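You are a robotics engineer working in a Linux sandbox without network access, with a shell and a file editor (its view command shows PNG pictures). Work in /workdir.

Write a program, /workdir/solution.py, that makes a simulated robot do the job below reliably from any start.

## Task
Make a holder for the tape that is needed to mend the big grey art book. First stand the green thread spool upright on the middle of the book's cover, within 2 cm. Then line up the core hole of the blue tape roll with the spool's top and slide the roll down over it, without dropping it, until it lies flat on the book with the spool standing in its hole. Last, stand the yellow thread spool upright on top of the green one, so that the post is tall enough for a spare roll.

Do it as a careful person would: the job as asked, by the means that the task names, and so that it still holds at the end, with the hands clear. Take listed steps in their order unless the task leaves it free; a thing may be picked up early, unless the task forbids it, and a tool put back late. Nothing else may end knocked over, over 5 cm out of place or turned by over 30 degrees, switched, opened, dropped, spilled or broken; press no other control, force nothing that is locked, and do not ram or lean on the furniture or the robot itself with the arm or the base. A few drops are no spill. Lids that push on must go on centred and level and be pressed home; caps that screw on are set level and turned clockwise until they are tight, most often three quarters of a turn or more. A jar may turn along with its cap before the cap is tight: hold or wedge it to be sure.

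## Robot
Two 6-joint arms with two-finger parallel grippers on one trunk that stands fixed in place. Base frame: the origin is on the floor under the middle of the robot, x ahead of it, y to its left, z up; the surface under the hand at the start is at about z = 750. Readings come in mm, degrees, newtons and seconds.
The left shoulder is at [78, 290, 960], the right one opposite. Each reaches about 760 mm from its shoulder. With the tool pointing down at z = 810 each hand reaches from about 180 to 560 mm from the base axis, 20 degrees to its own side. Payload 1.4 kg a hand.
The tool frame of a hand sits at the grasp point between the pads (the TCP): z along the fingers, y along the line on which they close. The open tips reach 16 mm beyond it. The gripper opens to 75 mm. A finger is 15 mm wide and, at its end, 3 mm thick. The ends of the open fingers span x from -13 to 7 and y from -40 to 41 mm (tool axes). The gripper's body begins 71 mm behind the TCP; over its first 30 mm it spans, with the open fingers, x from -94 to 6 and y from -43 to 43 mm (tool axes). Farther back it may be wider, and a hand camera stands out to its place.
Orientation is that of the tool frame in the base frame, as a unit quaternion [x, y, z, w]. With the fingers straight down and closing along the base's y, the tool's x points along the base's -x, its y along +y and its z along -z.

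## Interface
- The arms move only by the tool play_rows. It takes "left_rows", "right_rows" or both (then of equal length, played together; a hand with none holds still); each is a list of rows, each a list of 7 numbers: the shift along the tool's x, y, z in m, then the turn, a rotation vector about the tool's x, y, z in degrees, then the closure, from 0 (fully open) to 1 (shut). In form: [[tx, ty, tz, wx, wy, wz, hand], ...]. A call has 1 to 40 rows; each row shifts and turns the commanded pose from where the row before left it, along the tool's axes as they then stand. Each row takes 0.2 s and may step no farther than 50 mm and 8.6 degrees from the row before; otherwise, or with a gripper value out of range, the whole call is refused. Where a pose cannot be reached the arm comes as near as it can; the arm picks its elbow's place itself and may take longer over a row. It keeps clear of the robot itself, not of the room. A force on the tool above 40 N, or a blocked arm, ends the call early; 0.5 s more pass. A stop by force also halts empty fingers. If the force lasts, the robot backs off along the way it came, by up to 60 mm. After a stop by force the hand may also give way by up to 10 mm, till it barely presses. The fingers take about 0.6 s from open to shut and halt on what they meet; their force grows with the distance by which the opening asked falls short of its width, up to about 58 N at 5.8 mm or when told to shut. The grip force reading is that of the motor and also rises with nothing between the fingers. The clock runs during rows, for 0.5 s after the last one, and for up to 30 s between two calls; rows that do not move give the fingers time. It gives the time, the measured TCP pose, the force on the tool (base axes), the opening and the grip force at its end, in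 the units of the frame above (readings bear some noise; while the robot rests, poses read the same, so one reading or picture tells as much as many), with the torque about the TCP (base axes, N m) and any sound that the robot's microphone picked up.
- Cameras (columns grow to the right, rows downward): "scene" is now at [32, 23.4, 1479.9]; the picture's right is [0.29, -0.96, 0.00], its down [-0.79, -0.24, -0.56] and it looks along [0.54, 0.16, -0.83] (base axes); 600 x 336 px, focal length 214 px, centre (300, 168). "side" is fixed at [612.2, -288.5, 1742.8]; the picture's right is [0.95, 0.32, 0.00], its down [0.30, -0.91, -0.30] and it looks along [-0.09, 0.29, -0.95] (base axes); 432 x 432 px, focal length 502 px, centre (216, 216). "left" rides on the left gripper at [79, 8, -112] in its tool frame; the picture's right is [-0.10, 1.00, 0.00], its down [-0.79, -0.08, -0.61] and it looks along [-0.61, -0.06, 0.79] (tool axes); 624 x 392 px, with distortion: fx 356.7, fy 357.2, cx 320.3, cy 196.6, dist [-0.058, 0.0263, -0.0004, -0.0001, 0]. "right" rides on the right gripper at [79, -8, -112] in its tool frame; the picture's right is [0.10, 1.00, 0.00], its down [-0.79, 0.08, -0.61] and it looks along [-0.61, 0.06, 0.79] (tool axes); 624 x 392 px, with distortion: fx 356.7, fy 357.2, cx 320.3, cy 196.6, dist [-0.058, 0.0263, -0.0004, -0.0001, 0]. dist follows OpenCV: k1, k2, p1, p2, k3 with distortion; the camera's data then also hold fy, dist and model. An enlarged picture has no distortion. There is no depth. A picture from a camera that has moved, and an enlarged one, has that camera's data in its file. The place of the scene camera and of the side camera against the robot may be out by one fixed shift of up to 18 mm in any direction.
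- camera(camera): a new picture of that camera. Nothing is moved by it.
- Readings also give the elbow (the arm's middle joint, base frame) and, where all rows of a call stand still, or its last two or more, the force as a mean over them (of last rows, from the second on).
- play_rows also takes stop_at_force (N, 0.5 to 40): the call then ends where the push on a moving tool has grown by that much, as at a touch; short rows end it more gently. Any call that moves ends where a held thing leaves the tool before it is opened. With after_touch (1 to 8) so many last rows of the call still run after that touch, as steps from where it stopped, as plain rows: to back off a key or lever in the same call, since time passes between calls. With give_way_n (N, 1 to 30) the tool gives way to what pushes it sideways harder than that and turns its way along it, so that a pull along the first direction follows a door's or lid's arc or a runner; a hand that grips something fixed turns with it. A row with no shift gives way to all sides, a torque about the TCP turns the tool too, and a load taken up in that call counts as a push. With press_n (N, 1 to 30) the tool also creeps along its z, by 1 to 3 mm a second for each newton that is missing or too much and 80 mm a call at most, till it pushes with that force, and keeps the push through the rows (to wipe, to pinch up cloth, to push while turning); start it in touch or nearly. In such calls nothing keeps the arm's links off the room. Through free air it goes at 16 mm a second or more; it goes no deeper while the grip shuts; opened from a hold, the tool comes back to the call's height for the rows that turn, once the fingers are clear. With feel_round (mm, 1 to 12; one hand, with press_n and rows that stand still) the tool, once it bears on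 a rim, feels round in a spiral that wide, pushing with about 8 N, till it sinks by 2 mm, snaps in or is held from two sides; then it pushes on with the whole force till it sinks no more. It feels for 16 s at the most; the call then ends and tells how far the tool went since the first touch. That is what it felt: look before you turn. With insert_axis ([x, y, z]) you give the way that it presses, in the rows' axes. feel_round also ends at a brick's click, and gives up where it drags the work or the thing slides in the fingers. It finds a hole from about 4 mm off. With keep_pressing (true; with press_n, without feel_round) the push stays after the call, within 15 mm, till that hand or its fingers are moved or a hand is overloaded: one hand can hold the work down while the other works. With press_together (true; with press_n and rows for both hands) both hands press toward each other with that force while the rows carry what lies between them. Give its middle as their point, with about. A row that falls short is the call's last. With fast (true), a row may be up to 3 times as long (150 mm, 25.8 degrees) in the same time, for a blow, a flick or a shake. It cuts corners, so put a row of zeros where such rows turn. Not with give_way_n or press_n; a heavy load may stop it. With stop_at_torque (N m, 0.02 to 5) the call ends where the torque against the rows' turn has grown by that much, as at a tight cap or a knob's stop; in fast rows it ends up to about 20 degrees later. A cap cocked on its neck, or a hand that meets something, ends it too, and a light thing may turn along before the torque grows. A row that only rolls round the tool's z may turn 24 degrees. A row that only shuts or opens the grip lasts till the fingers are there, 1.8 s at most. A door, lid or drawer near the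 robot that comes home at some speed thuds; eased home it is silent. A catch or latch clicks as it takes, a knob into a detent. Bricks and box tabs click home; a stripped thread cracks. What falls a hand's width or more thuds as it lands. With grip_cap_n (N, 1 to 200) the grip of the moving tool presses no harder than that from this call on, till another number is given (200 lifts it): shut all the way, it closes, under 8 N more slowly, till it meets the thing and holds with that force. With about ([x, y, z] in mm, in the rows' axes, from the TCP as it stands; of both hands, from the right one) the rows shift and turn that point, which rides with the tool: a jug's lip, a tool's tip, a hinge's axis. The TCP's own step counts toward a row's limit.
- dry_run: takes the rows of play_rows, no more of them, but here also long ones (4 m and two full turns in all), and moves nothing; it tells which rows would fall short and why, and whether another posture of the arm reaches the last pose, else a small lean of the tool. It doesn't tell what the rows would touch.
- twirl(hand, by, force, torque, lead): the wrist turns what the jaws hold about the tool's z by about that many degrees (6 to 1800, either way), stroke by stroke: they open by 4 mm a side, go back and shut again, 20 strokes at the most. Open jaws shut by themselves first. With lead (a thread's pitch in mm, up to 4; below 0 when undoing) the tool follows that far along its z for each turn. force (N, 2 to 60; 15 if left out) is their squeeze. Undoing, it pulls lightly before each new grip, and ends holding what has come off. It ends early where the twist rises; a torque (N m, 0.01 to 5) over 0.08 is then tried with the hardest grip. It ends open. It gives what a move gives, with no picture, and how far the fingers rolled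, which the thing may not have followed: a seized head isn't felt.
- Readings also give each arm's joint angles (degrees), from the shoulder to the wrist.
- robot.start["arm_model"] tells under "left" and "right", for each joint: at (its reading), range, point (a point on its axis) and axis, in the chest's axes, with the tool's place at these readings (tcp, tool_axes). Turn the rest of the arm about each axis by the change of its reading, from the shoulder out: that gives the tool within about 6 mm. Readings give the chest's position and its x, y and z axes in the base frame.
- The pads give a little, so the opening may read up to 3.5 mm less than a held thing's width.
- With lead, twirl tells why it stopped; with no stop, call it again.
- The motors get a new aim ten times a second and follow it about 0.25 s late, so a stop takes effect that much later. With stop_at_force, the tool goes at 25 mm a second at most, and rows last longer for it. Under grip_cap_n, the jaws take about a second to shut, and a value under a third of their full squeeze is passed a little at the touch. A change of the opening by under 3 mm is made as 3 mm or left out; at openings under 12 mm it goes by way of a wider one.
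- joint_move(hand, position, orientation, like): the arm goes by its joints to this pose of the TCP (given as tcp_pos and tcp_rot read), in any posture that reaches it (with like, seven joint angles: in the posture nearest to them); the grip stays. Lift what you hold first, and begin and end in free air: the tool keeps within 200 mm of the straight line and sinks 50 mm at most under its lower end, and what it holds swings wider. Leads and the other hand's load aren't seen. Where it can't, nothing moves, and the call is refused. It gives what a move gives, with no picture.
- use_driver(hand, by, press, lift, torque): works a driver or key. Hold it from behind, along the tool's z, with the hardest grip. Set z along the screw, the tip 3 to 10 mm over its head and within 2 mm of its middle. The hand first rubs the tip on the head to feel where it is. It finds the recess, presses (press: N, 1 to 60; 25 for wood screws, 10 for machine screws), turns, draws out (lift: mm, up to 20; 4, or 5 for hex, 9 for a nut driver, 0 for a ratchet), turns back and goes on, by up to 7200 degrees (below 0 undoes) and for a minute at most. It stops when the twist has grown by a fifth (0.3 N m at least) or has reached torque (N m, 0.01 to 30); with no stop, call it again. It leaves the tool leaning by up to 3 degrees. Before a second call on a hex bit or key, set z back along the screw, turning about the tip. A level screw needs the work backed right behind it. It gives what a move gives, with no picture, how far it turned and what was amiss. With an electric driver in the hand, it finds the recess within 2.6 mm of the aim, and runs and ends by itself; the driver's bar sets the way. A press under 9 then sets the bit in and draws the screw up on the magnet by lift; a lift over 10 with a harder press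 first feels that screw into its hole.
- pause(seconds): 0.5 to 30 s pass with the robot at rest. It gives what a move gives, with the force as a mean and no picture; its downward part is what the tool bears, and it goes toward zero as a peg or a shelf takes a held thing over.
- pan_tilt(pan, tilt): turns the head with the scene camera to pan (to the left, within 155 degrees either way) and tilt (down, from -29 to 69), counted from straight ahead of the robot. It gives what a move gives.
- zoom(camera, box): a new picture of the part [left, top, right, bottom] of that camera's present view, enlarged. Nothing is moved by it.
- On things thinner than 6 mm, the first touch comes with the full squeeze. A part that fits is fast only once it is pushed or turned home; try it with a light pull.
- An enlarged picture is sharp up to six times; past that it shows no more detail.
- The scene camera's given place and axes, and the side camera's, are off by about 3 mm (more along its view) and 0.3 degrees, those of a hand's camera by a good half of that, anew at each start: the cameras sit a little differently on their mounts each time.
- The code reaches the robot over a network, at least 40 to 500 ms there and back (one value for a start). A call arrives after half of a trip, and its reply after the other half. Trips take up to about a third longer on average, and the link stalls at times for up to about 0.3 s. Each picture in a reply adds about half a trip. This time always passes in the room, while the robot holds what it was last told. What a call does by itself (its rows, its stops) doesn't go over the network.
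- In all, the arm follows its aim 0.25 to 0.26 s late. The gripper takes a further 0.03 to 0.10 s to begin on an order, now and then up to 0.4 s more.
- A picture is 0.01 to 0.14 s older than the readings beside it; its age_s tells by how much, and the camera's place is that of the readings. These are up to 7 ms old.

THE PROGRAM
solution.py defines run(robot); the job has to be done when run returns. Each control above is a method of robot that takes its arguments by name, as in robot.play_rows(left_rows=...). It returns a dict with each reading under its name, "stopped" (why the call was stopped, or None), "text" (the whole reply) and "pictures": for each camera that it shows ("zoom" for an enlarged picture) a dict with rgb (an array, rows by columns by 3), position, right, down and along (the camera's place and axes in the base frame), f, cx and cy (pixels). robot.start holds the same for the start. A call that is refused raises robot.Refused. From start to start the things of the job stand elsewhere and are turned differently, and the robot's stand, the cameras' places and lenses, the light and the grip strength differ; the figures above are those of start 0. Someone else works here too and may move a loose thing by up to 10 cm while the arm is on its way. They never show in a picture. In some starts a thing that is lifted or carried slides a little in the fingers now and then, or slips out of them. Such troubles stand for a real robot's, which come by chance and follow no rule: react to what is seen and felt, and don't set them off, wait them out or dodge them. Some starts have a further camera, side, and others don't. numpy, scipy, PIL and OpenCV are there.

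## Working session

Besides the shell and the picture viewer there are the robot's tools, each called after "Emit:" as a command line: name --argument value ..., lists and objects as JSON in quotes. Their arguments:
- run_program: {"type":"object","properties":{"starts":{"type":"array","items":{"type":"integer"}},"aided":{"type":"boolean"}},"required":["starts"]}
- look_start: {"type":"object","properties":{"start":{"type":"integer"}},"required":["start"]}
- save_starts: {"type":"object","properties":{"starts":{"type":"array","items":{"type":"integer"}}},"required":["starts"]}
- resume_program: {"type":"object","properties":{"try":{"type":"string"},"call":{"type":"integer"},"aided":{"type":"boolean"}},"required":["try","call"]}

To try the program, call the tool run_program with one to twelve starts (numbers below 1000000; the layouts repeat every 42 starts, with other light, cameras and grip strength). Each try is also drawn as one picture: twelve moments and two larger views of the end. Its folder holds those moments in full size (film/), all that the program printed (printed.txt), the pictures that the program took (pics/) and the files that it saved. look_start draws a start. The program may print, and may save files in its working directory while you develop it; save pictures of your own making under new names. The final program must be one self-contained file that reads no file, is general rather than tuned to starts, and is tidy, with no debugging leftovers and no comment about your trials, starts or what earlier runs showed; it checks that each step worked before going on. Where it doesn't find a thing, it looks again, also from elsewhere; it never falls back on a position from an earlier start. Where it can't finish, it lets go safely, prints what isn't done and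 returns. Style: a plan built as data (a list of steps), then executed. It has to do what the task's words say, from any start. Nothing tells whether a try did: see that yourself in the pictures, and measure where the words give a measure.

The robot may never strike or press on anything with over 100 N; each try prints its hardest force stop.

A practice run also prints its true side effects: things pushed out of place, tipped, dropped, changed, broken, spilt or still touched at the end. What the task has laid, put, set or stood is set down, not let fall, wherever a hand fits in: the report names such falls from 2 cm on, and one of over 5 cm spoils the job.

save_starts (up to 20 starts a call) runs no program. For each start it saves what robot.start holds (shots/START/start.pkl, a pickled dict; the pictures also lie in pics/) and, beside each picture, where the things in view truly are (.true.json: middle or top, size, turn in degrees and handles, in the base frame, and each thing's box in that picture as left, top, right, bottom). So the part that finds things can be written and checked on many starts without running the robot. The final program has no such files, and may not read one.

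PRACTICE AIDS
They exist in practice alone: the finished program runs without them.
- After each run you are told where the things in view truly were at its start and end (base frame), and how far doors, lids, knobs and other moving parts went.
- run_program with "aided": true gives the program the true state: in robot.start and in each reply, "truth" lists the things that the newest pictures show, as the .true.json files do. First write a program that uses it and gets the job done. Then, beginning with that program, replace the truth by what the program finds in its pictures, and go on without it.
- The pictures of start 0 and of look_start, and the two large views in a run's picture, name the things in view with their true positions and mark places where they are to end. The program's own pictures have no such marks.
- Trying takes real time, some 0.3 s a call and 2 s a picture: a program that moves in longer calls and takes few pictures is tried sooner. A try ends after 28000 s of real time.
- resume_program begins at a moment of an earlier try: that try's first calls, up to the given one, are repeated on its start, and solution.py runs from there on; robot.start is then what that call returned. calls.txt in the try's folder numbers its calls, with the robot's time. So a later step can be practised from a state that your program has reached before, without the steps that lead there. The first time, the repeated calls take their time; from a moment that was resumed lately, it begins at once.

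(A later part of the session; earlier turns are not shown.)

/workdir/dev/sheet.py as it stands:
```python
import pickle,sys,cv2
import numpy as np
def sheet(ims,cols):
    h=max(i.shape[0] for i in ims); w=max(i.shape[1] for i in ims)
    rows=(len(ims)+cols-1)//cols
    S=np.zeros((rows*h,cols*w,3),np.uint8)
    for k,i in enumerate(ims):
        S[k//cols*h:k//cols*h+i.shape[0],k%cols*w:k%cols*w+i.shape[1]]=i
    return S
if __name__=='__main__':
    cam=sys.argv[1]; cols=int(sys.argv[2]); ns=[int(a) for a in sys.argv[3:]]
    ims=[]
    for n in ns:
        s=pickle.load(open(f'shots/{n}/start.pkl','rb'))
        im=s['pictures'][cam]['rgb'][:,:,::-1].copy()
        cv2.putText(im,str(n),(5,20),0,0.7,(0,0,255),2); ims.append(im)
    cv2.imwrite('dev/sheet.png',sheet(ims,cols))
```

```bash
cd /workdir; for f in src/f*.py src/g*.py; do echo "#### $f"; cat $f; done
```

```text
#### src/f_skills.py
# ---------------------------------------------------------------- taking and setting down

def travel(table, arm, pose):
    """Goes to a pose, no higher than it takes to pass well over everything on the way."""
    start = arm.as_true(arm.aim)
    points = np.vstack([*hand_points(arm.width), *([rim_points(arm.hold)] if arm.hold else [])])
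    lowest = 930 if arm.is_resting() else min(start.position[2], pose.position[2])
    for height in np.arange(lowest, lowest + 160, 10):
        first, last = (shifted(end, up=max(height - end.position[2], 0)) for end in (start, pose))
        swept = placed(arm.line(first, last, 15), points) - arm.bias
        if min(table.clearance(swept).min(), swept[..., 2].min() - table.floor) > 36:
            break
    arm.move(first, last, step=30 if arm.hold else 45)
    if last.position[2] > pose.position[2]:
        arm.move(pose, step=20)


def lift(arm, height, step=15.0):
    arm.move(shifted(arm.as_true(arm.aim), up=height), step=step)


def check_unmoved(table):
    if table.refresh():
        raise Setback("something has been moved")


def is_end_on(view, thing):
    """Whether a spool shows the camera only a bare end, by which it cannot be measured."""
    sight = unit(thing.centre - view.origin)
    return thing.name != "tape" and abs(sight @ thing.axis) > np.cos(np.radians(22))


def see_standing(arm, view, guess, doubt, least_share):
    """Finds a thing that rests on something in a hand picture, and levels the hand's frame on it."""
    if is_end_on(view, guess):
        return guess
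    upright = is_upright(guess)
    places = grid(guess.centre, doubt, doubt, 4 if doubt > 20 else 3)
    thing, share = find_thing(view, guess.name, places, [guess.axis], 5 if upright else 12)
    if share < least_share:
        raise Setback(f"the hand camera does not find the {LABEL[guess.name]} where it was")
    if upright and share > 0.7 and is_upright(thing, 10):
        return arm.learn_lean(view, thing)
    return thing._replace(axis=UP) if upright else thing


def fit_held(view, guess, pinch_axis):
    """Fits a held thing where it was, or where it has slid or pivoted to if that is plainly better."""
    fit = fit_thing(view, guess, 7)
    if agreement(view, fit[0]) > 0.7:
        return fit
    pivots = Rotation.from_rotvec(np.outer((-26, -13, 0, 13, 26), pinch_axis), degrees=True)
    places, axes = grid(guess.centre, 21, 21, 3), pivots.apply(guess.axis)
    slid = [fit_thing(view, found, 7) for axis in axes for found in search_thing(view, guess.name, places, [axis], 1)]
    return max([fit] + slid, key=lambda other: agreement(view, other[0]) + 0.1 * (other is fit))


def see_held(arm, view):
    """Checks that the thing is in the fingers, measures how it sits if the view allows, and hides it in the view."""
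    guess = in_room(arm.pose, arm.hold)
    if arm.is_empty():
        raise Setback(f"the {LABEL[guess.name]} is not in the fingers")
    thing, share = fit_held(view, guess, arm.pose.rotation[:, 1])
    if share < 0.45 or is_end_on(view, guess):
        thing = guess
    arm.hold = in_tool(arm.pose, thing)
    view.hide(rim_points(thing))
    if angle_between(thing.axis, guess.axis) > 9:
        raise Setback(f"the {LABEL[guess.name]} has turned in the fingers")


def reach_for(table, move):
    """Brings the hand into its grip, looking at the thing from ever nearer. Gives the thing in tool axes."""
    arm, grip = move.arm, move.grip
    known = table.things[grip.hold.name]
    thing = known._replace(centre=known.centre + arm.bias)
    pose = Pose(move.pose.position + arm.bias, move.pose.rotation)
    arm.grip(grip.opening)
    travel(table, arm, Pose(shifted(pose, LOOKOUT, 15).position, pose.rotation @ turn("y", 8)))
    check_unmoved(table)
    sightings = []
    for doubt, least_share, back, up in ((44, 0.55, 35, 25), (18, 0.45, 0, 0)):
        thing = see_standing(arm, arm.view(), thing, doubt, least_share)
        sightings.append((arm.reading.position, thing.centre))
        pose = aligned(pose, grip.hold, thing)
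        arm.learn_bias(known, thing)
        arm.approach(shifted(pose, back, up))
    for last in (False, False, True):
        thing = see_standing(arm, arm.view(), thing, 12, 0.25)
        pose = aligned(pose, grip.hold, thing)
        miss = arm.pose.position - pose.position
        if last or level_length(miss) < 5 and -9 < miss[2] < 6:
            break
        arm.approach(pose)
    if np.linalg.norm(miss) > 16:
        raise Setback(f"the fingers do not get to the {LABEL[known.name]}")
    hold = in_tool(arm.pose, thing)
    arm.learn_yaw(sightings[0], (arm.reading.position, thing.centre))
    arm.learn_bias(known, in_room(arm.pose, hold))
    return hold


def pull(table, move):
    """Hooks the shut fingers into the roll and slides it to its target."""
    arm = move.arm
    lane = move.target.centre - table.things["tape"].centre
    reach_for(table, move)
    start = arm.as_true(arm.aim)
    arm.move(Pose(start.position + lane, start.rotation), step=10)
    lift(arm, 70)


def take(table, move):
    """Closes the fingers on a thing, lifts it and checks that it came along."""
    arm = move.arm
    hold = reach_for(table, move)
    arm.grip(0)
    arm.hold = hold._replace(centre=np.where([0, 1, 0], move.grip.hold.centre, hold.centre))
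    del table.things[hold.name]
    lift(arm, 50, step=12)
    see_held(arm, arm.view())


def touch_down(arm, height, doubt):
    """Lowers the hand in small steps till its load bears, within doubt of the given height of the TCP.

    A hand whose load bears stops sinking and creeps outward instead.
    """
    stalls = 0
    while arm.reading.position[2] > height - doubt + 1:
        before = arm.reading.position
        lift(arm, -3)
        outward, _, rise = (arm.reading.position - before) @ arm.heading(before)
        stalls = stalls + 1 if -rise - outward / 2 < 0.6 else 0
        above = arm.reading.position[2] - height
        if stalls >= 1 and above < 3 or stalls >= 2 and above < doubt:
            return
        if stalls >= 5:
            raise Setback(f"something is in the way of the {LABEL[arm.hold.name]}")


def see_below(arm, base, height_doubt, least_share):
    """Finds the spool that stands under the held thing. Gives it and the way from its top to that thing's foot."""
    view = arm.view()
    see_held(arm, view)
    held = in_room(arm.pose, arm.hold)
    if not is_upright(held, 9):
        raise Setback(f"the {LABEL[held.name]} hangs askew")
    seen, share = find_thing(view, base.name, grid(base.centre, 12, height_doubt, 2), [UP], 1.5, height_doubt + 1)
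    if share < least_share or level_length(seen.centre - base.centre) > 18:
        raise Setback(f"the hand camera does not find the {LABEL[base.name]} under the {LABEL[held.name]}")
    return resting_on(base.name, end_of(seen, 1) - SPOOL_H * UP), end_of(held, -1) - end_of(seen, 1)


def hover_over(table, arm, pose, landmark):
    """Brings the held thing to a pose, after a look past it at a landmark there."""
    ahead, held = unit(pose.rotation[:, 2] * LEVEL), in_room(pose, arm.hold)
    aside = np.cross(UP, ahead)
    aside *= np.sign(aside @ (held.centre - pose.position if held.name == "tape" else SHOULDER[arm.side] * [0, 1, 0]))
    lookout = pose.position + arm.bias - LOOKOUT * ahead + (RADIUS[held.name] + 42) * aside + 8 * UP
    travel(table, arm, Pose(lookout, pose.rotation))
    check_unmoved(table)
    view = arm.view()
    see_held(arm, view)
    seen = see_standing(arm, view, landmark._replace(centre=landmark.centre + arm.bias), 32, 0.55)
    arm.learn_bias(landmark, seen)
    pose = aligned(pose, arm.hold, held._replace(centre=held.centre + arm.bias, axis=UP))
    arm.approach(pose)


def slide_over(table, arm, pose, base):
    """Lines the held roll up with a spool and lowers it round the spool, leaving room for the inner finger."""
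    offset = 8 * unit((pose.position - base.centre) * LEVEL)
    short = arm.heading(pose.position) @ [-10, 0, SPOOL_H + 22]
    hover_over(table, arm, Pose(pose.position + offset + short, pose.rotation), base)
    _, miss = see_below(arm, base._replace(centre=base.centre + arm.bias), 0, 0.1)
    bottom = arm.reading.position - miss + offset - SPOOL_H * UP
    for gap in (SPOOL_H + 12, SPOOL_H - 5, 25, 8):
        arm.nudge(bottom + gap * UP)
        if gap > SPOOL_H and level_length(arm.reading.position - bottom) > 9:
            raise Setback("the tape roll does not come in line with the green spool")
    touch_down(arm, bottom[2], 6)


def stack_on(table, arm, pose, base):
    """Lowers the held spool onto another, step by step as the hand camera shows them in line."""
    short = arm.heading(pose.position) @ [-9, 0, 14]
    hover_over(table, arm, Pose(pose.position + short, pose.rotation), table.things["tape"])
    base = base._replace(centre=base.centre + arm.bias)
    for _ in range(14):
        base, miss = see_below(arm, base, 14, 0.25)
        off, gap, goal = level_length(miss), miss[2], arm.reading.position - miss
        if off < 6.5 and gap < 2.5:
            return
        if off < 4 and gap < 8:
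            touch_down(arm, goal[2], 0)
        elif gap < 2.5:
            lift(arm, 28)
        else:
            arm.nudge(goal + arm.heading(goal) @ [-1.5, 0, np.clip(gap - 4, 3, 7)])
    raise Setback("the yellow spool does not come in line with the green one")


def lower_at(table, arm, pose, target):
    """Lowers the held thing onto a bare place."""
    travel(table, arm, Pose(pose.position + arm.bias + 40 * UP, pose.rotation))
    check_unmoved(table)
    see_held(arm, arm.view())
    pose = aligned(pose, arm.hold, target._replace(centre=target.centre + arm.bias))
    for gap in (18, 7):
        arm.approach(shifted(pose, up=gap), step=10)
    touch_down(arm, pose.position[2], 16)


def set_down(table, arm, target, base=None):
    """Brings the held thing to its target, lined up on the base spool if there is one, and lets go."""
    cost, pose = best_pose(table, arm, arm.hold, target, release_opening(arm.hold))
    if not np.isfinite(cost):
        raise Setback(f"the {LABEL[target.name]} cannot be set down there as it is held")
    if base is None:
        lower_at(table, arm, pose, target)
    else:
        (slide_over if target.name == "tape" else stack_on)(table, arm, pose, base)
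    let_go(arm)


def let_go(arm):
    opening, arm.hold = release_opening(arm.hold), None
    arm.grip(opening)
    lift(arm, 85)


#### src/g_job.py
# ---------------------------------------------------------------- the job

Step = namedtuple("Step", "text name base rise slack")
STEPS = [
    Step("stand the green spool on the middle of the book", "green", None, 0.0, 11.0),
    Step("slide the tape roll down over the green spool", "tape", "green", 0.0, 22.0),
    Step("stand the yellow spool on top of the green one", "yellow", "green", SPOOL_H, 8.0),
]
MOST_MOVES, MOST_IDLE_LOOKS = 18, 2


def look_around(table, arms):
    """Surveys the table with the hands out of the way; what the head does not find, their cameras look for."""
    for arm in arms:
        arm.rest()
    table.survey()
    for arm in arms:
        for inward in (0, 45):
            if table.missing():
                heading = turn("z", -inward * np.sign(SHOULDER[arm.side][1]))
                with suppress(Setback):
                    arm.move(Pose(SHOULDER[arm.side] + heading @ [320, 0, 30], heading @ turn("y", -8) @ FINGERS_DOWN))
                    table.find_missing(arm.view(), by_head=False)
        arm.rest()


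def goal_of(table, step):
    middle = table.things[step.base].centre if step.base else table.book[:3]
    return resting_on(step.name, middle * LEVEL + (table.book[2] + step.rise) * UP)


def is_done(table, step, leeway=0.0):
    thing = table.things.get(step.name)
    if thing is None or not is_upright(thing) or step.base and step.base not in table.things:
        return False
    miss = thing.centre - goal_of(table, step).centre
    return level_length(miss) < step.slack + leeway and abs(miss[2]) < 10


def open_steps(table):
    """The steps from the first one that is not done; one that is built upon gets some leeway."""
    for k, step in enumerate(STEPS):
        if not is_done(table, step, 6.0 * any(is_done(table, later) for later in STEPS[k + 1:])):
            return STEPS[k:]
    return []


def plan(table, arms, steps):
    """The next move for the first of the steps; things of later steps that are in its place go first."""
    step, later = steps[0], [later.name for later in steps[1:] if later.name in table.things]
    if step.name not in table.things:
        print(f"the {LABEL[step.name]} is not found" if table.book is not None else "the book is not found")
        return NO_MOVE
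    goal = goal_of(table, step)
    for name in reversed(later):
        if level_length(table.things[name].centre - goal.centre) < RADIUS[name] + RADIUS[step.name] + 25:
            return move_aside(table, arms, name, np.array([goal.centre]))
    return next_move(table, arms, step.name, goal, later)


def nearest_spot(table, arm):
    """The free spot on which the arm best sets down what it holds."""
    def cost(spot):
        way = level_length(spot.centre - arm.pose.position)
        return best_pose(table, arm, arm.hold, spot, release_opening(arm.hold))[0] + way / 80

    spots = [spot for _, spot in free_spots(table, arm.hold.name, [arm], 24)]
    if not spots:
        raise Setback(f"there is no free spot for the {LABEL[arm.hold.name]}")
    return min(spots, key=cost)


def deliver(table, arm, step, target):
    """Sets the held thing down: at the target, or with none at the step's goal; failing that, on a free spot."""
    for attempt in range(5):
        try:
            if target is None and attempt < 3 and open_steps(table)[0] is step:
                return set_down(table, arm, goal_of(table, step), table.things.get(step.base))
            return set_down(table, arm, target if target and attempt == 0 else nearest_spot(table, arm))
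        except Setback as setback:
            print(setback)
            back_off(arm)
            if not arm.hold:
                return
    set_down_by_feel(table, arm)


def set_down_by_feel(table, arm):
    """The last resort: lowers the held thing over a free spot until it bears, and lets go."""
    with suppress(Setback):
        spot = nearest_spot(table, arm)
        pose = best_pose(table, arm, arm.hold, spot, release_opening(arm.hold))[1]
        travel(table, arm, Pose(pose.position + arm.bias + 40 * UP, pose.rotation))
    with suppress(Setback):
        gap = rim_points(in_room(arm.pose, arm.hold))[:, 2].min() - arm.bias[2] - table.floor
        touch_down(arm, arm.reading.position[2] - gap, 40)
    with suppress(Setback):
        let_go(arm)


def back_off(arm):
    with suppress(Setback):
        lift(arm, 40)
    if arm.is_empty():
        arm.hold = None


def carry_out(table, step, move):
    to_goal = move.target.name == step.name and np.allclose(move.target.centre, goal_of(table, step).centre)
    try:
        (take if move.grip.opening else pull)(table, move)
    except Setback as setback:
        print(setback)
        move.arm.failed_poses.append(move.pose)
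        back_off(move.arm)
    if move.arm.hold:
        deliver(table, move.arm, step, None if to_goal else move.target)


def run(robot):
    table, arms = Table(robot), [Arm(robot, side) for side in SHOULDER]
    moves_left, looks_left = MOST_MOVES, MOST_IDLE_LOOKS
    while True:
        look_around(table, arms)
        steps = open_steps(table)
        if not (steps and moves_left and looks_left):
            break
        move = plan(table, arms, steps)
        if np.isfinite(move.cost):
            carry_out(table, steps[0], move)
            moves_left -= 1
        else:
            looks_left -= 1
    print("Not done: " + "; ".join(step.text for step in steps) if steps else "The tape holder stands.")
```

```bash
cd /workdir; cat src/e*.py; cat dev/debug.py; cat dev/pic.py dev/ed.py dev/show.py
```

```text
# ---------------------------------------------------------------- choosing grips, poses and spots

Grip = namedtuple("Grip", "hold opening cost")
Move = namedtuple("Move", "cost arm grip pose target")
NO_MOVE = Move(np.inf, None, None, None, None)
HEADINGS = turn("z", np.arange(0, 360, 10))
EXTRA_MOVE = 4.0
LOOKOUT = 100.0
CROSSBAR_FRONT, CROSSBAR_TOP = 173.0, 872.0


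def hand_points(opening):
    """Points on the fingers, and on the gripper's body and camera, in tool axes."""
    edge = [(7, 16), (7, 0), (7, -20), (7, -40), (7, -60), (-3, 16), (-16, -2), (-30, -20), (-55, -45), (-85, -55)]
    thickness = lambda z: np.interp(z, (-60, -20, 0, 16), (23, 11, 6, 3))
    fingers = [(x, side * (opening / 2 + back * thickness(z)), z)
               for x, z in edge for side in (-1, 1) for back in (0, 1)]
    body = [(x, y, z) for x in (6, -44, -94) for y in (-43, -15, 15, 43) for z in (-71, -101)]
    camera = [(x, y, z) for x, z in ((101, -123), (84, -136), (88, -105), (70, -119), (40, -115)) for y in (-19, 0, 19)]
    return np.array(fingers, float), np.array(body + camera, float)


def rim_points(hold):
    """Points round both ends of a held thing, in tool axes."""
    rim = RADIUS[hold.name] * turn("z", np.arange(0, 360, 30))[..., 0]
    ends = np.vstack([rim + UP * HEIGHT[hold.name] / 2, rim - UP * HEIGHT[hold.name] / 2])
    return hold.centre + ends @ swing(UP, hold.axis).T


def placed(pose, points):
    return pose.position[..., None, :] + points @ pose.rotation.swapaxes(-1, -2)


def grip_at(name, pitch, offset, opening, cost, roll=0.0):
    """A grip on an upright thing whose middle is at offset from the TCP, the fingers leaning along x."""
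    rotation = turn("y", -pitch) @ FINGERS_DOWN @ turn("z", roll)
    return Grip(Thing(name, np.array(offset, float) @ rotation, UP @ rotation), opening, cost)


def grips_for(thing, stacking):
    """The ways to hold a thing: a spool across its barrel, the roll by its wall.

    A spool that is to be stacked is not held by its top, as the hand camera would not see below it.
    """
    if thing.name == "tape":
        wall = (ROLL_R + HOLE_R) / 2 + 1
        return [grip_at("tape", pitch, (-4, side * wall, -8), opening, cost + ((pitch - 43) / 10) ** 2)
                for pitch in (25, 35, 41, 45, 48, 51) for side in (-1, 1) for opening, cost in ((54.0, 0), (36.0, 6))]
    if is_upright(thing, 30):
        ways = [(pitch, (-4, 0, -2), ((pitch - 40) / 14) ** 2) for pitch in (0, 10, 20, 30, 36, 41, 45, 49, 53, 56)]
        ways += [(pitch, (0, 0, -12), 6.0) for pitch in (56, 59, 62) if not stacking]
    else:
        ways = [(pitch, (np.sign(pitch) * out, 0, 0), out / 4)
                for pitch in (-90, -65, -40, 50, 70, 90) for out in (3, 9)]
    return [grip_at(thing.name, pitch, offset, opening, cost + (FULL_OPENING - opening) / 15)
            for pitch, offset, cost in ways for opening in (FULL_OPENING, 56.0)]


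def hooks():
    """The ways to drag the roll with shut fingers: hooked over the near edge of its hole, or bearing on that edge."""
    for pitch in (45, 50, 54, 58, 62, 66):
        for roll in (0, -30, 30, -50, 50):
            tip = turn("y", -pitch) @ FINGERS_DOWN @ turn("z", roll) @ [7, 0, 16]
            for depth, cost in ((13, 0), (7, 3), (-1, 8)):
                offset = tip + [HOLE_R - depth * np.tan(np.radians(pitch)) - 2, 0, depth - ROLL_H / 2]
                yield grip_at("tape", pitch, offset, 0.0, cost + (pitch - 45) / 10 + abs(roll) / 30, roll)


def excess(value, scale):
    return (np.maximum(value, 0) / scale) ** 2


def trunk_gap(side, pose):
    """The room that a hand on its way into a pose leaves to its shoulder and to the bar that bears the shoulders."""
    balls, radii = np.array([(86, 0, -121), (-31, 0, -73), (-44, 0, -150)]), np.array([15, 50, 62])
    centres = np.array([placed(shifted(pose, back), balls) for back in (0, LOOKOUT / 2, LOOKOUT)])
    from_bar = np.linalg.norm(np.maximum(centres[..., ::2] - [CROSSBAR_FRONT, CROSSBAR_TOP], 0), axis=-1) - radii
    from_shoulder = level_length(centres[-1, ..., 0, :] - SHOULDER[side]) - 150
    return np.minimum(from_bar.min((0, -1)), from_shoulder)


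def strain(table, arm, pose, hold, opening):
    """How awkward poses are for an arm, by stretch, wrist joints and nearness; infinite if unfit."""
    read = arm.as_read(Pose(pose.position + arm.bias, pose.rotation))
    stretch, _, room = posture(arm.side, read)
    trunk = trunk_gap(arm.side, read)
    fit = (stretch < FULL_STRETCH + 10) & (room > 2) & (trunk > -5)
    cost = excess(stretch - 440, 30) + excess(stretch - 492, 6) + excess(25 - room, 12) + excess(35 - trunk, 14)
    cost[~fit] = np.inf
    for failed in arm.failed_poses:
        alike = pose.rotation[..., 2] @ failed.rotation[:, 2] > np.cos(np.radians(12))
        cost += 3 * alike * (np.linalg.norm(pose.position - failed.position, axis=-1) < 25)
    pose = Pose(pose.position[fit], pose.rotation[fit])
    fingers, body = (placed(pose, points) for points in hand_points(opening))
    body_gap = np.minimum(table.clearance(body, hold.name), body[..., 2] - table.floor).min(-1)
    over_book = table.surface(fingers)[..., 2] > table.floor + 1
    finger_gap = (distance_to_book(table.book, fingers) + 14 * over_book).min(-1)
    finger_gap = np.minimum(finger_gap, 3 * (fingers[..., 2].min(-1) - table.floor) + 25)
    for thing in table.things.values():
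        if thing.name != hold.name:
            finger_gap = np.minimum(finger_gap, distance_to_thing(thing, fingers).min(-1) + 8)
    gap = np.minimum(body_gap, finger_gap)
    over_clutter = (fingers[..., 2] < table.floor + 35) & (table.room_at(fingers) == 0)
    askew = 1 - np.abs(np.sum(pose.rotation[..., 1] * arm.heading(pose.position)[..., 1], -1))
    cost[fit] += np.where(gap > 1, excess(25 - gap, 9) + 3 * np.maximum(7 - gap, 0), np.inf)
    cost[fit] += 10 * over_clutter.mean(-1) + 2 * askew
    return cost


def poses_for(hold, thing):
    """All round a thing, the poses in which the hold coincides with it."""
    signs = [np.sign(thing.axis[2])] if is_upright(thing, 45) else [1, -1]
    rotations = np.concatenate([swing(UP, thing.axis * sign) @ HEADINGS @ swing(hold.axis * way, UP)
                                for sign in signs for way in (1, -1)])
    return Pose(thing.centre - rotations @ hold.centre, rotations)


def best_pose(table, arm, hold, thing, opening):
    """The least awkward pose in which the hold coincides with the thing, and its strain."""
    poses = poses_for(hold, thing)
    costs = strain(table, arm, poses, hold, opening)
    return costs.min(), Pose(poses.position[costs.argmin()], poses.rotation[costs.argmin()])


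def best_carry(table, arms, thing, target):
    """The arm, grip and taking pose with which a thing is best brought to a target in one go."""
    best, stacking = NO_MOVE, target.centre[2] > table.book[2] + SPOOL_H
    for grip in sorted(grips_for(thing, stacking), key=lambda grip: grip.cost):
        for arm in arms:
            if grip.cost < best.cost:
                cost, pose = best_pose(table, arm, grip.hold, thing, grip.opening)
                if grip.cost + cost < best.cost:
                    cost += grip.cost + 1.5 * best_pose(table, arm, grip.hold, target, release_opening(grip.hold))[0]
                    best = Move(cost, arm, grip, pose, target) if cost < best.cost else best
    return best


def best_pull(table, arms, roll):
    """The best way to slide a far roll nearer along a free lane."""
    best = NO_MOVE
    for arm in arms:
        length = np.clip(level_length(roll.centre - SHOULDER[arm.side]) - 610, 60, 160)
        for grip in hooks():
            poses = poses_for(grip.hold, roll)
            lanes = -length * unit(poses.rotation[..., 2] * LEVEL)
            costs = grip.cost + strain(table, arm, poses, grip.hold, 0.0)
            for k in np.flatnonzero(costs < best.cost):
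                along = np.linspace(0.2, 1, 5)[:, None] * lanes[k]
                hand = Pose(poses.position[k] + along, np.tile(poses.rotation[k], (5, 1, 1)))
                cost = costs[k] + strain(table, arm, hand, grip.hold, 0.0).mean() / 2
                passing = table.clearance(roll.centre + along, "tape").min()
                room = min(passing, table.room_at(roll.centre + lanes[k]) + 10)
                if cost < best.cost and room > ROLL_R + 8:
                    target = roll._replace(centre=roll.centre + lanes[k])
                    best = Move(cost, arm, grip, Pose(poses.position[k], poses.rotation[k]), target)
    return best


def release_opening(hold):
    return ROLL_R - HOLE_R + 13 if hold.name == "tape" else 66.0


def free_spots(table, name, arms, count):
    """Bare places on the table for a thing, those first that the given arms reach most easily."""
    places = np.pad(MAP[::3, ::3].reshape(-1, 2), ((0, 0), (0, 1)), constant_values=table.floor)
    room = np.minimum(table.room_at(places), table.clearance(places + 10 * UP, name)) - RADIUS[name]
    cost = np.where(room > 15, excess(60 - room, 20), np.inf)
    for arm in arms:
        cost += ((level_length(places - SHOULDER[arm.side]) - 450) / 90) ** 2
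    spots = []
    while len(spots) < count and np.isfinite(cost.min()):
        spots.append((cost.min(), resting_on(name, places[cost.argmin()])))
        cost[level_length(places - places[cost.argmin()]) < 45] = np.inf
    return spots


def best_route(table, arms, thing, goal):
    """The first move of the best way to the goal, with the cost of the whole way.

    The way may lead over a free spot, where the other hand takes over, and may begin with a pull.
    """
    best = best_carry(table, arms, thing, goal)
    for spot_cost, spot in free_spots(table, thing.name, arms, 8):
        if EXTRA_MOVE + 0.2 * spot_cost < best.cost:
            first = best_carry(table, arms, thing, spot)
            cost = EXTRA_MOVE + 0.2 * spot_cost + first.cost
            if cost < best.cost:
                cost += best_carry(table, arms, spot, goal).cost
                best = first._replace(cost=cost) if cost < best.cost else best
    far = min(level_length(thing.centre - shoulder) for shoulder in SHOULDER.values()) > 660
    if thing.name == "tape" and far and is_upright(thing):
        pull = best_pull(table, arms, thing)
        if pull.cost + EXTRA_MOVE < best.cost:
            cost = pull.cost + EXTRA_MOVE + best_route(table, arms, pull.target, goal).cost
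            best = pull._replace(cost=min(cost, 80.0)) if cost <= best.cost else best
    return best


def move_aside(table, arms, name, keep_clear, lying_axis=None):
    """The best move that puts a thing on a free spot, away from some places; a spool may be left lying."""
    best = NO_MOVE
    for spot_cost, spot in free_spots(table, name, arms, 16):
        nearness = max(130 - level_length(keep_clear - spot.centre).min(), 0) / 15
        if lying_axis is not None:
            spot = Thing(name, spot.centre + (SPOOL_R - SPOOL_H / 2) * UP, lying_axis)
        if 0.3 * spot_cost + nearness ** 2 < best.cost:
            move = best_carry(table, arms, table.things[name], spot)
            cost = move.cost + 0.3 * spot_cost + nearness ** 2
            best = move._replace(cost=cost) if cost < best.cost else best
    return best


def next_move(table, arms, name, goal, movable):
    """The next move toward a thing's goal; first, if need be, one that clears a movable thing out of the way."""
    thing = table.things[name]
    best = best_route(table, arms, thing, goal)
    for other in movable:
        if best.cost > 2 * EXTRA_MOVE and level_length(table.things[other].centre - thing.centre) < 330:
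            free = best_route(table.without(other), arms, thing, goal)
            if free.cost + EXTRA_MOVE < best.cost:
                behind = free.pose.position - 150 * unit(free.pose.rotation[:, 2] * LEVEL)
                lane = np.linspace(thing.centre, free.target.centre, 5)
                aside = move_aside(table, arms, other, np.vstack([lane, lane + behind - thing.centre]))
                if free.cost + EXTRA_MOVE + 0.3 * aside.cost < best.cost:
                    return aside
    if not np.isfinite(best.cost) and name != "tape" and not is_upright(thing, 30):
        moves = [move_aside(table, arms, name, np.array([thing.centre]), axis) for axis in LYING_AXES[::2]]
        return min(moves, key=lambda move: move.cost)
    return best




# ======== development logging (not part of the final program)
import pickle, time, traceback
np.set_printoptions(precision=1, suppress=True, linewidth=200)
DBG = dict(n=0, pics=[], truth=None, calls=0)
_log = []
_print = print
def print(*a):
    _log.append(' '.join(map(str, a)))
    if isinstance(a[0], Setback):
        _log[-1] = '#%d SETBACK ' % DBG['calls'] + _log[-1]
        DBG['n'] += 1
        if DBG['n'] > 9: raise RuntimeError('too many setbacks')
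        if 'camera does not' in _log[-1]: _draw(DBG['lastview'], [DBG['found'][0]], 'fail %d %.2f' % (DBG['calls'], DBG['found'][1]))
def _v(x): return '(' + ' '.join('%.1f' % k for k in x) + ')'
def _wrap(owner, name, before=None, after=None):
    g = globals(); f = g[name] if owner is None else getattr(owner, name)
    def w(*a, **k):
        if before: before(*a, **k)
        r = f(*a, **k)
        if after: after(r, *a, **k)
        return r
    if owner is None: g[name] = w
    else: setattr(owner, name, w)
class Spy:
    def __init__(s, r): s._r = r; s.start = r.start; s.Refused = r.Refused
    def __getattr__(s, k):
        f = getattr(s._r, k)
        def w(**kw):
            DBG['calls'] += 1
            r = f(**kw)
            if 'left_tcp_pos' in r: DBG['last'] = r
            if r.get('truth'): DBG['truth'] = r['truth']
            extra = [(key, r[key]) for key in r if not key.startswith(('left_', 'right_', 'chest', 'head')) and key not in ('text', 'pictures', 'truth', 'clock', 'stopped', 'taken', 'stops so far') and 'joints allow' not in key and 'times; it has' not in key]
            if extra or r.get('stopped'): print('  !!', DBG['calls'], k, r.get('stopped'), extra)
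            return r
        return w
def _played(r, arm, aims, **k):
    L = arm.heading(arm.reading.position); l = DBG['last']
    print('   #%d %s n%d at' % (DBG['calls'], arm.side[0], len(aims)), _v(arm.reading.position), 'lag', _v((arm.reading.position - arm.aim.position) @ L),
          'd%.0f' % posture(arm.side, arm.aim)[0], 'F', _v(np.array(l[arm.side + '_force']) @ L), 'w%.1f/%.0f' % (arm.width, l[arm.side + '_finger_force']), k or '')
_wrap(Arm, 'play', after=_played)
def _draw(view, things, text):
    im = np.ascontiguousarray(view.rgb[..., ::-1].clip(0, 255).astype(np.uint8))
    for t in things:
        if t is None: continue
        l, _, b, col = outline(t.name, t.centre, t.axis, view.origin)
        for x, y in view.project(t.centre + l @ own_axes(t.centre, t.axis, view.origin)):
            if abs(x) < 2000 and abs(y) < 2000: cv2.circle(im, (int(x * 4), int(y * 4)), 5, (0, 0, 255), -1, shift=2)
    im = np.ascontiguousarray(im[::-1, ::-1]); cv2.putText(im, text, (5, 20), 0, .7, (0, 255, 255), 2)
    cv2.imwrite('d%03d_%s.jpg' % (DBG['calls'], text.split()[0]), im)
def _fitted(r, view, guess, *a, **k): DBG['share'] = max(DBG.get('share', 0), r[1]); DBG['lastshare'] = r[1]; DBG['lastview'] = view
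_wrap(None, 'fit_thing', after=_fitted)
def _reset(*a, **k): DBG['share'] = 0; DBG['lastview'] = a[1]
def _seen(r, arm, view, guess, *a, **k):
    L = arm.heading(arm.reading.position)
    print('  #%d see' % DBG['calls'], guess.name, 's%.2f' % DBG['share'], None if r is None else 'moved %s rel %s lean %s' % (_v((r.centre - guess.centre) @ L), _v((r.centre - arm.reading.position) @ L), _v(Rotation.from_matrix(arm.lean).as_rotvec(degrees=True))))
    _draw(view, [r], 'see %d %.2f' % (DBG['calls'], DBG['share'])); DBG['seen'] = (view, r)
_wrap(None, 'see_standing', _reset, _seen)
def _held(r, arm, view):
    L = arm.heading(arm.reading.position); t = in_room(arm.pose, arm.hold); s = DBG.get('seen', (0, 0))
    print('  #%d held' % DBG['calls'], t.name, 's%.2f' % DBG['share'], 'rel', _v((t.centre - arm.reading.position) @ L), 'tilt', _v(np.degrees(t.axis @ L)[:2]),
          'OVER ' + _v((t.centre - s[1].centre) @ L) if s[0] is view and s[1] else '')
    _draw(view, [t], 'held %d %.2f' % (DBG['calls'], DBG['share']))
_wrap(None, 'see_held', _reset, _held)
def _surveyed(r, table):
    b = table.book
    print('#%d SURVEY book' % DBG['calls'], None if b is None else _v(b), *['%s %s%s' % (n, _v(t.centre - (0 if b is None else b[:3])), '' if is_upright(t, 3) else ' axis' + _v(t.axis)) for n, t in table.things.items()])
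_wrap(Table, 'survey', after=_surveyed)
def _take(table, ch):
    print('#%d %s' % (DBG['calls'], 'PULL' if ch.grip.opening == 0 else 'TAKE'), ch.grip.hold.name, ch.arm.side, 'cost %.1f pitch %.0f yaw %.0f d%.0f' % (ch.cost, np.degrees(np.arccos(-ch.pose.rotation[2, 2])), bearing((ch.arm.heading(ch.pose.position).T @ ch.pose.rotation)[:, 1]) - 90, posture(ch.arm.side, ch.arm.as_read(Pose(ch.pose.position + ch.arm.bias, ch.pose.rotation)))[0]), 'hold', _v(ch.grip.hold.centre))
_wrap(None, 'reach_for', _take)
_wrap(None, 'set_down', lambda table, arm, goal, base=None: print('#%d PUT' % DBG['calls'], goal.name, _v(goal.centre), 'bias', _v(arm.bias), 'GOAL' if distance_to_book(table.book, goal.centre - 100 * UP) < 0 else ''))
_wrap(None, 'touch_down', lambda arm, h, d: print('  touch, expected at %.1f' % h))
_wrap(None, 'let_go', lambda arm: print('#%d LETGO' % DBG['calls']))
def _below(r, arm, base, *a):
    L = arm.heading(arm.reading.position); t = in_room(arm.pose, arm.hold)
    print('  #%d below s%.2f' % (DBG['calls'], DBG['found'][1]), 'moved', _v((r[0].centre - base.centre) @ L), 'MISS', _v(r[1] @ L))
    _draw(DBG['lastview'], [DBG['found'][0], t], 'held %d %.2f' % (DBG['calls'], DBG['found'][1]))
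_wrap(None, 'find_thing', after=lambda r, *a, **k: DBG.update(found=r))
_wrap(None, 'see_below', after=_below)
_wrap(Table, 'refresh', after=lambda r, table: (print('  #%d refresh' % DBG['calls'], r), r and _surveyed(r, table)))
_wrap(Table, 'find', after=lambda r, table, wide, name, **k: r[1] < 0.8 and print('  #%d find' % DBG['calls'], name, 's%.2f' % r[1], k, r[0] and _v(r[0].centre)))
_wrap(None, 'fit_book', after=lambda r, view, pose, *a: a and print('  book sides', _v(r[1])))
_run = run
def run(robot):
    try:
        _run(Spy(robot))
    except Exception:
        print(traceback.format_exc()); _print('CRASH', traceback.format_exc()[-300:])
    finally:
        open('dbg.txt', 'w').write('\n'.join(_log) + '\n'); _print(_log[-1][:150])
def _keep(arm, view):
    v = copy.copy(view); v.rgb = view.rgb.clip(0, 255).astype(np.uint8); v.smooth = None; v.hidden = None
    pickle.dump((v.__dict__, tuple(arm.pose), tuple(arm.hold)), open('h%03d.pkl' % DBG['calls'], 'wb'))
_wrap(None, 'see_held', _keep)
import sys; sys.path.insert(0,'/workdir/dev')
import json,glob,cv2,numpy as np
from prog import *
np.set_printoptions(precision=1,suppress=True,linewidth=200)
def picfile(run,k):
    calls=[int(l.split()[0]) for l in open('/workdir/runs/%s/calls.txt'%run) if l.split()[-1] in('camera','zoom')]
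    return [f for f in sorted(glob.glob('/workdir/runs/%s/pics/*.png'%run)) if '/000_' not in f][calls.index(k)]
def pic(run,k):
    f=picfile(run,k); c=json.load(open(f[:-4]+'.json')); c['rgb']=cv2.imread(f)[:,:,::-1]; return c
def toolview(run,k):
    f=picfile(run,k); v=View(pic(run,k)); s=1 if 'left' in f else -1
    A=np.array([[-.1*s,1,0],[-.79,-.08*s,-.61],[-.61,-.06*s,.79]]); U,_,V=np.linalg.svd(v.axes.T@A); R=U@V
    return v,Pose(v.origin-R@[79,8*s,-112],R)
def sub(path, old, new, n=1):
    path = '/workdir/' + path
    s = open(path).read()
    assert s.count(old) >= 1, (path, old)
    open(path, 'w').write(s.replace(old, new, n))
import sys,cv2,glob; sys.path.insert(0,'/workdir/dev')
from sheet import sheet
# usage: show.py cols RUN_START:call ...
ims=[]
for a in sys.argv[2:]:
    r,k=a.split(':'); run,st=r.split('_')
    fs=sorted(glob.glob('/workdir/runs/%s_start%s/d%03d_*.jpg'%(run,st,int(k.rstrip('fsh')))))
    if k[-1] in 'fsh': fs=[f for f in fs if f.split('_')[-1][0]==k[-1]]
    for f in fs:
        im=cv2.imread(f); cv2.putText(im,a,(4,im.shape[0]-6),0,.6,(255,255,0),2); ims.append(im)
cv2.imwrite('/workdir/dev/sheet.png',sheet(ims,int(sys.argv[1])))
```

```bash
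cd /workdir; grep -n -E "SETBACK|TAKE|see |SURVEY|PUT" runs/038_start522/dbg.txt | cut -c1-200; echo; grep -n -E "SETBACK|TAKE|see |SURVEY|PUT" runs/038_start480/dbg.txt | cut -c1-200; python3 dev/show.py 3 038_522:104 038_522:116 038_522:128
```

```text
4:#9 SURVEY book (575.4 -9.4 789.6 50.4) green (-193.0 -120.0 -9.0) yellow (-267.3 -130.6 -9.0) tape (-101.2 -347.6 -23.5)
5:#9 TAKE green right cost 0.8 pitch 45 yaw 22 d221 hold (4.2 0.0 -1.4)
12:  #14 see green s0.93 moved (1.0 -7.9 -7.9) rel (59.8 23.1 -98.8) lean (1.5 -1.4 0.0)
14:  #16 see green s1.00 moved (1.6 3.3 0.3) rel (20.0 12.7 -50.9) lean (1.6 -2.2 0.0)
16:  #18 see green s1.00 moved (0.3 0.9 0.1) rel (2.4 -2.3 0.7) lean (0.4 0.5 -0.0)
18:  #20 see green s1.00 moved (-0.7 -1.6 0.4) rel (-9.7 -3.7 -4.7) lean (0.0 1.0 -0.0)
20:  #22 see green s1.00 moved (0.2 -0.0 -0.2) rel (-4.5 -1.5 -1.7) lean (-0.1 1.2 -0.0)
24:#25 PUT green (575.4 -9.4 816.6) bias (4.2 -4.1 -7.3) GOAL
42:#42 SURVEY book (575.4 -9.4 789.6 50.4) green (4.5 0.2 27.0) yellow (-267.4 -130.6 -9.0) tape (-101.2 -347.6 -23.5)
43:#42 TAKE tape right cost 1.4 pitch 41 yaw 4 d279 hold (8.3 48.0 3.4)
49:  #47 see tape s1.00 moved (-2.8 -1.0 -0.5) rel (52.3 54.0 -104.1) lean (2.2 -1.4 1.1)
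51:  #49 see tape s0.98 moved (0.8 0.7 0.1) rel (16.7 50.4 -58.4) lean (2.1 -1.1 1.1)
53:  #51 see tape s0.91 moved (-0.3 0.5 0.0) rel (-4.0 48.0 -6.0) lean (2.1 -1.2 1.1)
57:#54 PUT tape (580.0 -9.3 802.1) bias (1.6 -3.3 -7.6) GOAL
63:  #57 see green s0.97 moved (4.4 -4.8 6.0) rel (109.6 -77.8 -67.2) lean (1.4 -1.4 1.7)
80:#75 SURVEY book (575.4 -9.4 789.5 50.4) green (4.5 0.0 27.0) yellow (-267.0 -130.8 -9.0) tape (8.3 -7.8 12.4)
81:#75 TAKE yellow left cost 0.6 pitch 49 yaw -9 d341 hold (4.1 0.0 -1.7)
87:  #80 see yellow s0.95 moved (24.2 -30.3 10.4) rel (93.3 -46.1 -77.7) lean (-1.6 0.3 -0.0)
88:#80 SETBACK the yellow spool has been moved
92:#87 SURVEY book (575.3 -9.3 789.8 50.4) green (4.4 -0.0 27.0) yellow (-267.3 -130.6 -9.0) tape (8.2 -7.8 12.4)
93:#87 TAKE yellow left cost 0.8 pitch 49 yaw -29 d354 hold (4.1 0.0 -1.7)
100:  #92 see yellow s0.93 moved (20.8 -33.7 10.2) rel (79.8 -73.7 -78.2) lean (-2.7 1.7 0.0)
101:#92 SETBACK the yellow spool has been moved
104:#99 SURVEY book (575.4 -9.4 789.6 50.4) green (4.5 0.1 27.0) yellow (-267.4 -130.6 -9.0) tape (8.3 -7.8 12.4)
105:#99 TAKE yellow right cost 1.1 pitch 49 yaw 37 d173 hold (4.1 0.0 -1.7)
111:#104 SETBACK the hand camera does not find the yellow spool where it was
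114:#111 SURVEY book (575.4 -9.4 789.6 50.4) green (4.4 0.1 27.0) yellow (-267.4 -130.6 -9.0) tape (8.2 -7.8 12.4)
115:#111 TAKE yellow right cost 1.5 pitch 49 yaw 57 d223 hold (4.1 0.0 -1.7)
121:#116 SETBACK the hand camera does not find the yellow spool where it was
125:#123 SURVEY book (575.4 -9.4 789.6 50.4) green (4.5 0.1 27.0) yellow (-267.4 -130.5 -9.0) tape (8.2 -7.8 12.4)
126:#123 TAKE yellow right cost 2.1 pitch 49 yaw 76 d283 hold (4.1 0.0 -1.7)
132:#128 SETBACK the hand camera does not find the yellow spool where it was
135:#135 SURVEY book (575.4 -9.4 789.6 50.4) green (4.5 0.0 27.0) yellow (-267.4 -130.6 -9.0) tape (8.2 -7.8 12.4)
136:#135 TAKE yellow left cost 3.1 pitch 41 yaw -49 d402 hold (4.3 0.0 -1.1)
144:  #141 see yellow s0.93 moved (15.2 -33.1 3.6) rel (49.4 -83.6 -96.0) lean (-0.9 3.9 0.1)
146:  #143 see yellow s1.00 moved (-0.9 5.1 4.8) rel (11.8 -10.6 -49.1) lean (-0.6 5.1 0.1)
148:  #145 see yellow s1.00 moved (1.0 0.2 1.1) rel (0.8 5.0 2.3) lean (1.3 6.9 0.2)
152:#148 PUT yellow (579.9 -9.3 870.6) bias (-13.6 -28.9 9.5) GOAL
157:  #151 see tape s0.89 moved (1.7 13.3 -7.5) rel (110.8 -55.9 -95.1) lean (-1.4 4.6 1.9)
175:#167 SURVEY book (575.5 -9.4 789.5 50.4) green (3.7 0.0 27.0) yellow (3.3 1.4 80.9) tape (8.2 -7.8 12.5)

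3:#9 SURVEY book (580.3 -5.7 789.6 50.2) green (-192.5 -119.4 -9.0) yellow (-266.7 -129.7 -9.0) tape (-101.8 -346.5 -24.0)
4:#9 TAKE green right cost 1.0 pitch 45 yaw 22 d227 hold (4.2 0.0 -1.4)
11:  #14 see green s0.98 moved (-7.3 -11.9 -8.8) rel (51.2 18.8 -101.0) lean (1.4 -1.4 0.0)
13:  #16 see green s1.00 moved (1.1 2.9 -0.0) rel (19.5 10.9 -50.8) lean (1.3 -1.8 0.0)
15:  #18 see green s1.00 moved (0.2 1.0 0.1) rel (1.3 -0.5 0.2) lean (0.4 0.3 -0.0)
17:  #20 see green s1.00 moved (-0.2 -0.0 0.6) rel (-7.7 -1.4 -3.7) lean (0.1 0.6 -0.0)
21:#23 PUT green (580.3 -5.7 816.6) bias (-2.5 -10.1 -8.1) GOAL
37:#39 SURVEY book (580.4 -5.8 789.6 50.2) green (5.1 -0.0 27.0) yellow (-266.9 -129.6 -9.0) tape (-101.9 -346.4 -24.0)
38:#39 TAKE tape right cost 1.4 pitch 41 yaw 4 d280 hold (8.3 48.0 3.4)
44:  #44 see tape s0.99 moved (-3.7 -1.1 0.5) rel (50.5 55.6 -101.8) lean (2.3 -1.7 1.9)
46:  #46 see tape s0.99 moved (0.4 0.4 -0.2) rel (15.9 49.9 -59.7) lean (2.2 -1.6 1.9)
48:  #48 see tape s0.89 moved (-0.0 0.2 0.0) rel (-4.3 46.8 -4.8) lean (2.2 -1.6 1.9)
52:#51 PUT tape (585.5 -5.8 802.1) bias (-6.2 -9.6 -7.8) GOAL
58:  #54 see green s0.95 moved (-0.6 -0.0 4.9) rel (83.3 -88.3 -66.8) lean (2.5 0.3 2.1)
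75:#72 SURVEY book (580.4 -5.8 789.5 50.2) green (5.1 -0.1 27.0) yellow (-266.8 -129.7 -9.0) tape (8.9 -7.6 12.0)
76:#72 TAKE yellow left cost 0.7 pitch 50 yaw -10 d336 hold (4.1 0.0 -1.7)
82:  #77 see yellow s0.97 moved (19.9 -37.5 8.1) rel (89.2 -53.4 -78.0) lean (-0.8 3.0 -0.0)
83:#77 SETBACK the yellow spool has been moved
86:#84 SURVEY book (580.5 -5.7 789.5 50.2) green (5.1 -0.2 27.0) yellow (-266.9 -129.8 -9.0) tape (8.8 -7.7 12.0)
87:#84 TAKE yellow left cost 0.7 pitch 49 yaw -30 d344 hold (4.1 0.0 -1.7)
94:  #89 see yellow s0.93 moved (17.6 -39.8 13.9) rel (75.5 -81.6 -73.8) lean (-2.7 2.3 -0.1)
95:#89 SETBACK the yellow spool has been moved
98:#96 SURVEY book (580.5 -5.6 789.4 50.2) green (5.1 -0.3 27.0) yellow (-266.9 -129.8 -9.0) tape (8.9 -7.7 12.0)
99:#96 TAKE yellow right cost 0.9 pitch 45 yaw 46 d187 hold (4.2 0.0 -1.4)
105:  #101 see yellow s0.97 moved (-1.7 -3.2 -6.8) rel (31.1 56.2 -97.6) lean (1.2 -1.9 2.2)
107:  #103 see yellow s1.00 moved (3.1 1.0 0.0) rel (16.6 18.9 -51.4) lean (1.4 -2.3 2.2)
109:  #105 see yellow s1.00 moved (1.2 -0.3 0.5) rel (-2.2 -5.6 -1.1) lean (1.0 -1.8 2.2)
113:#108 PUT yellow (585.7 -5.9 870.4) bias (-3.9 -10.9 -9.2) GOAL
118:  #111 see tape s0.87 moved (3.3 -0.2 1.6) rel (99.1 68.8 -91.6) lean (1.4 -1.3 0.3)
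137:#128 SURVEY book (580.4 -5.7 789.5 50.2) green (5.0 -0.3 27.0) yellow (5.5 0.0 80.8) tape (9.0 -7.7 12.0)
```

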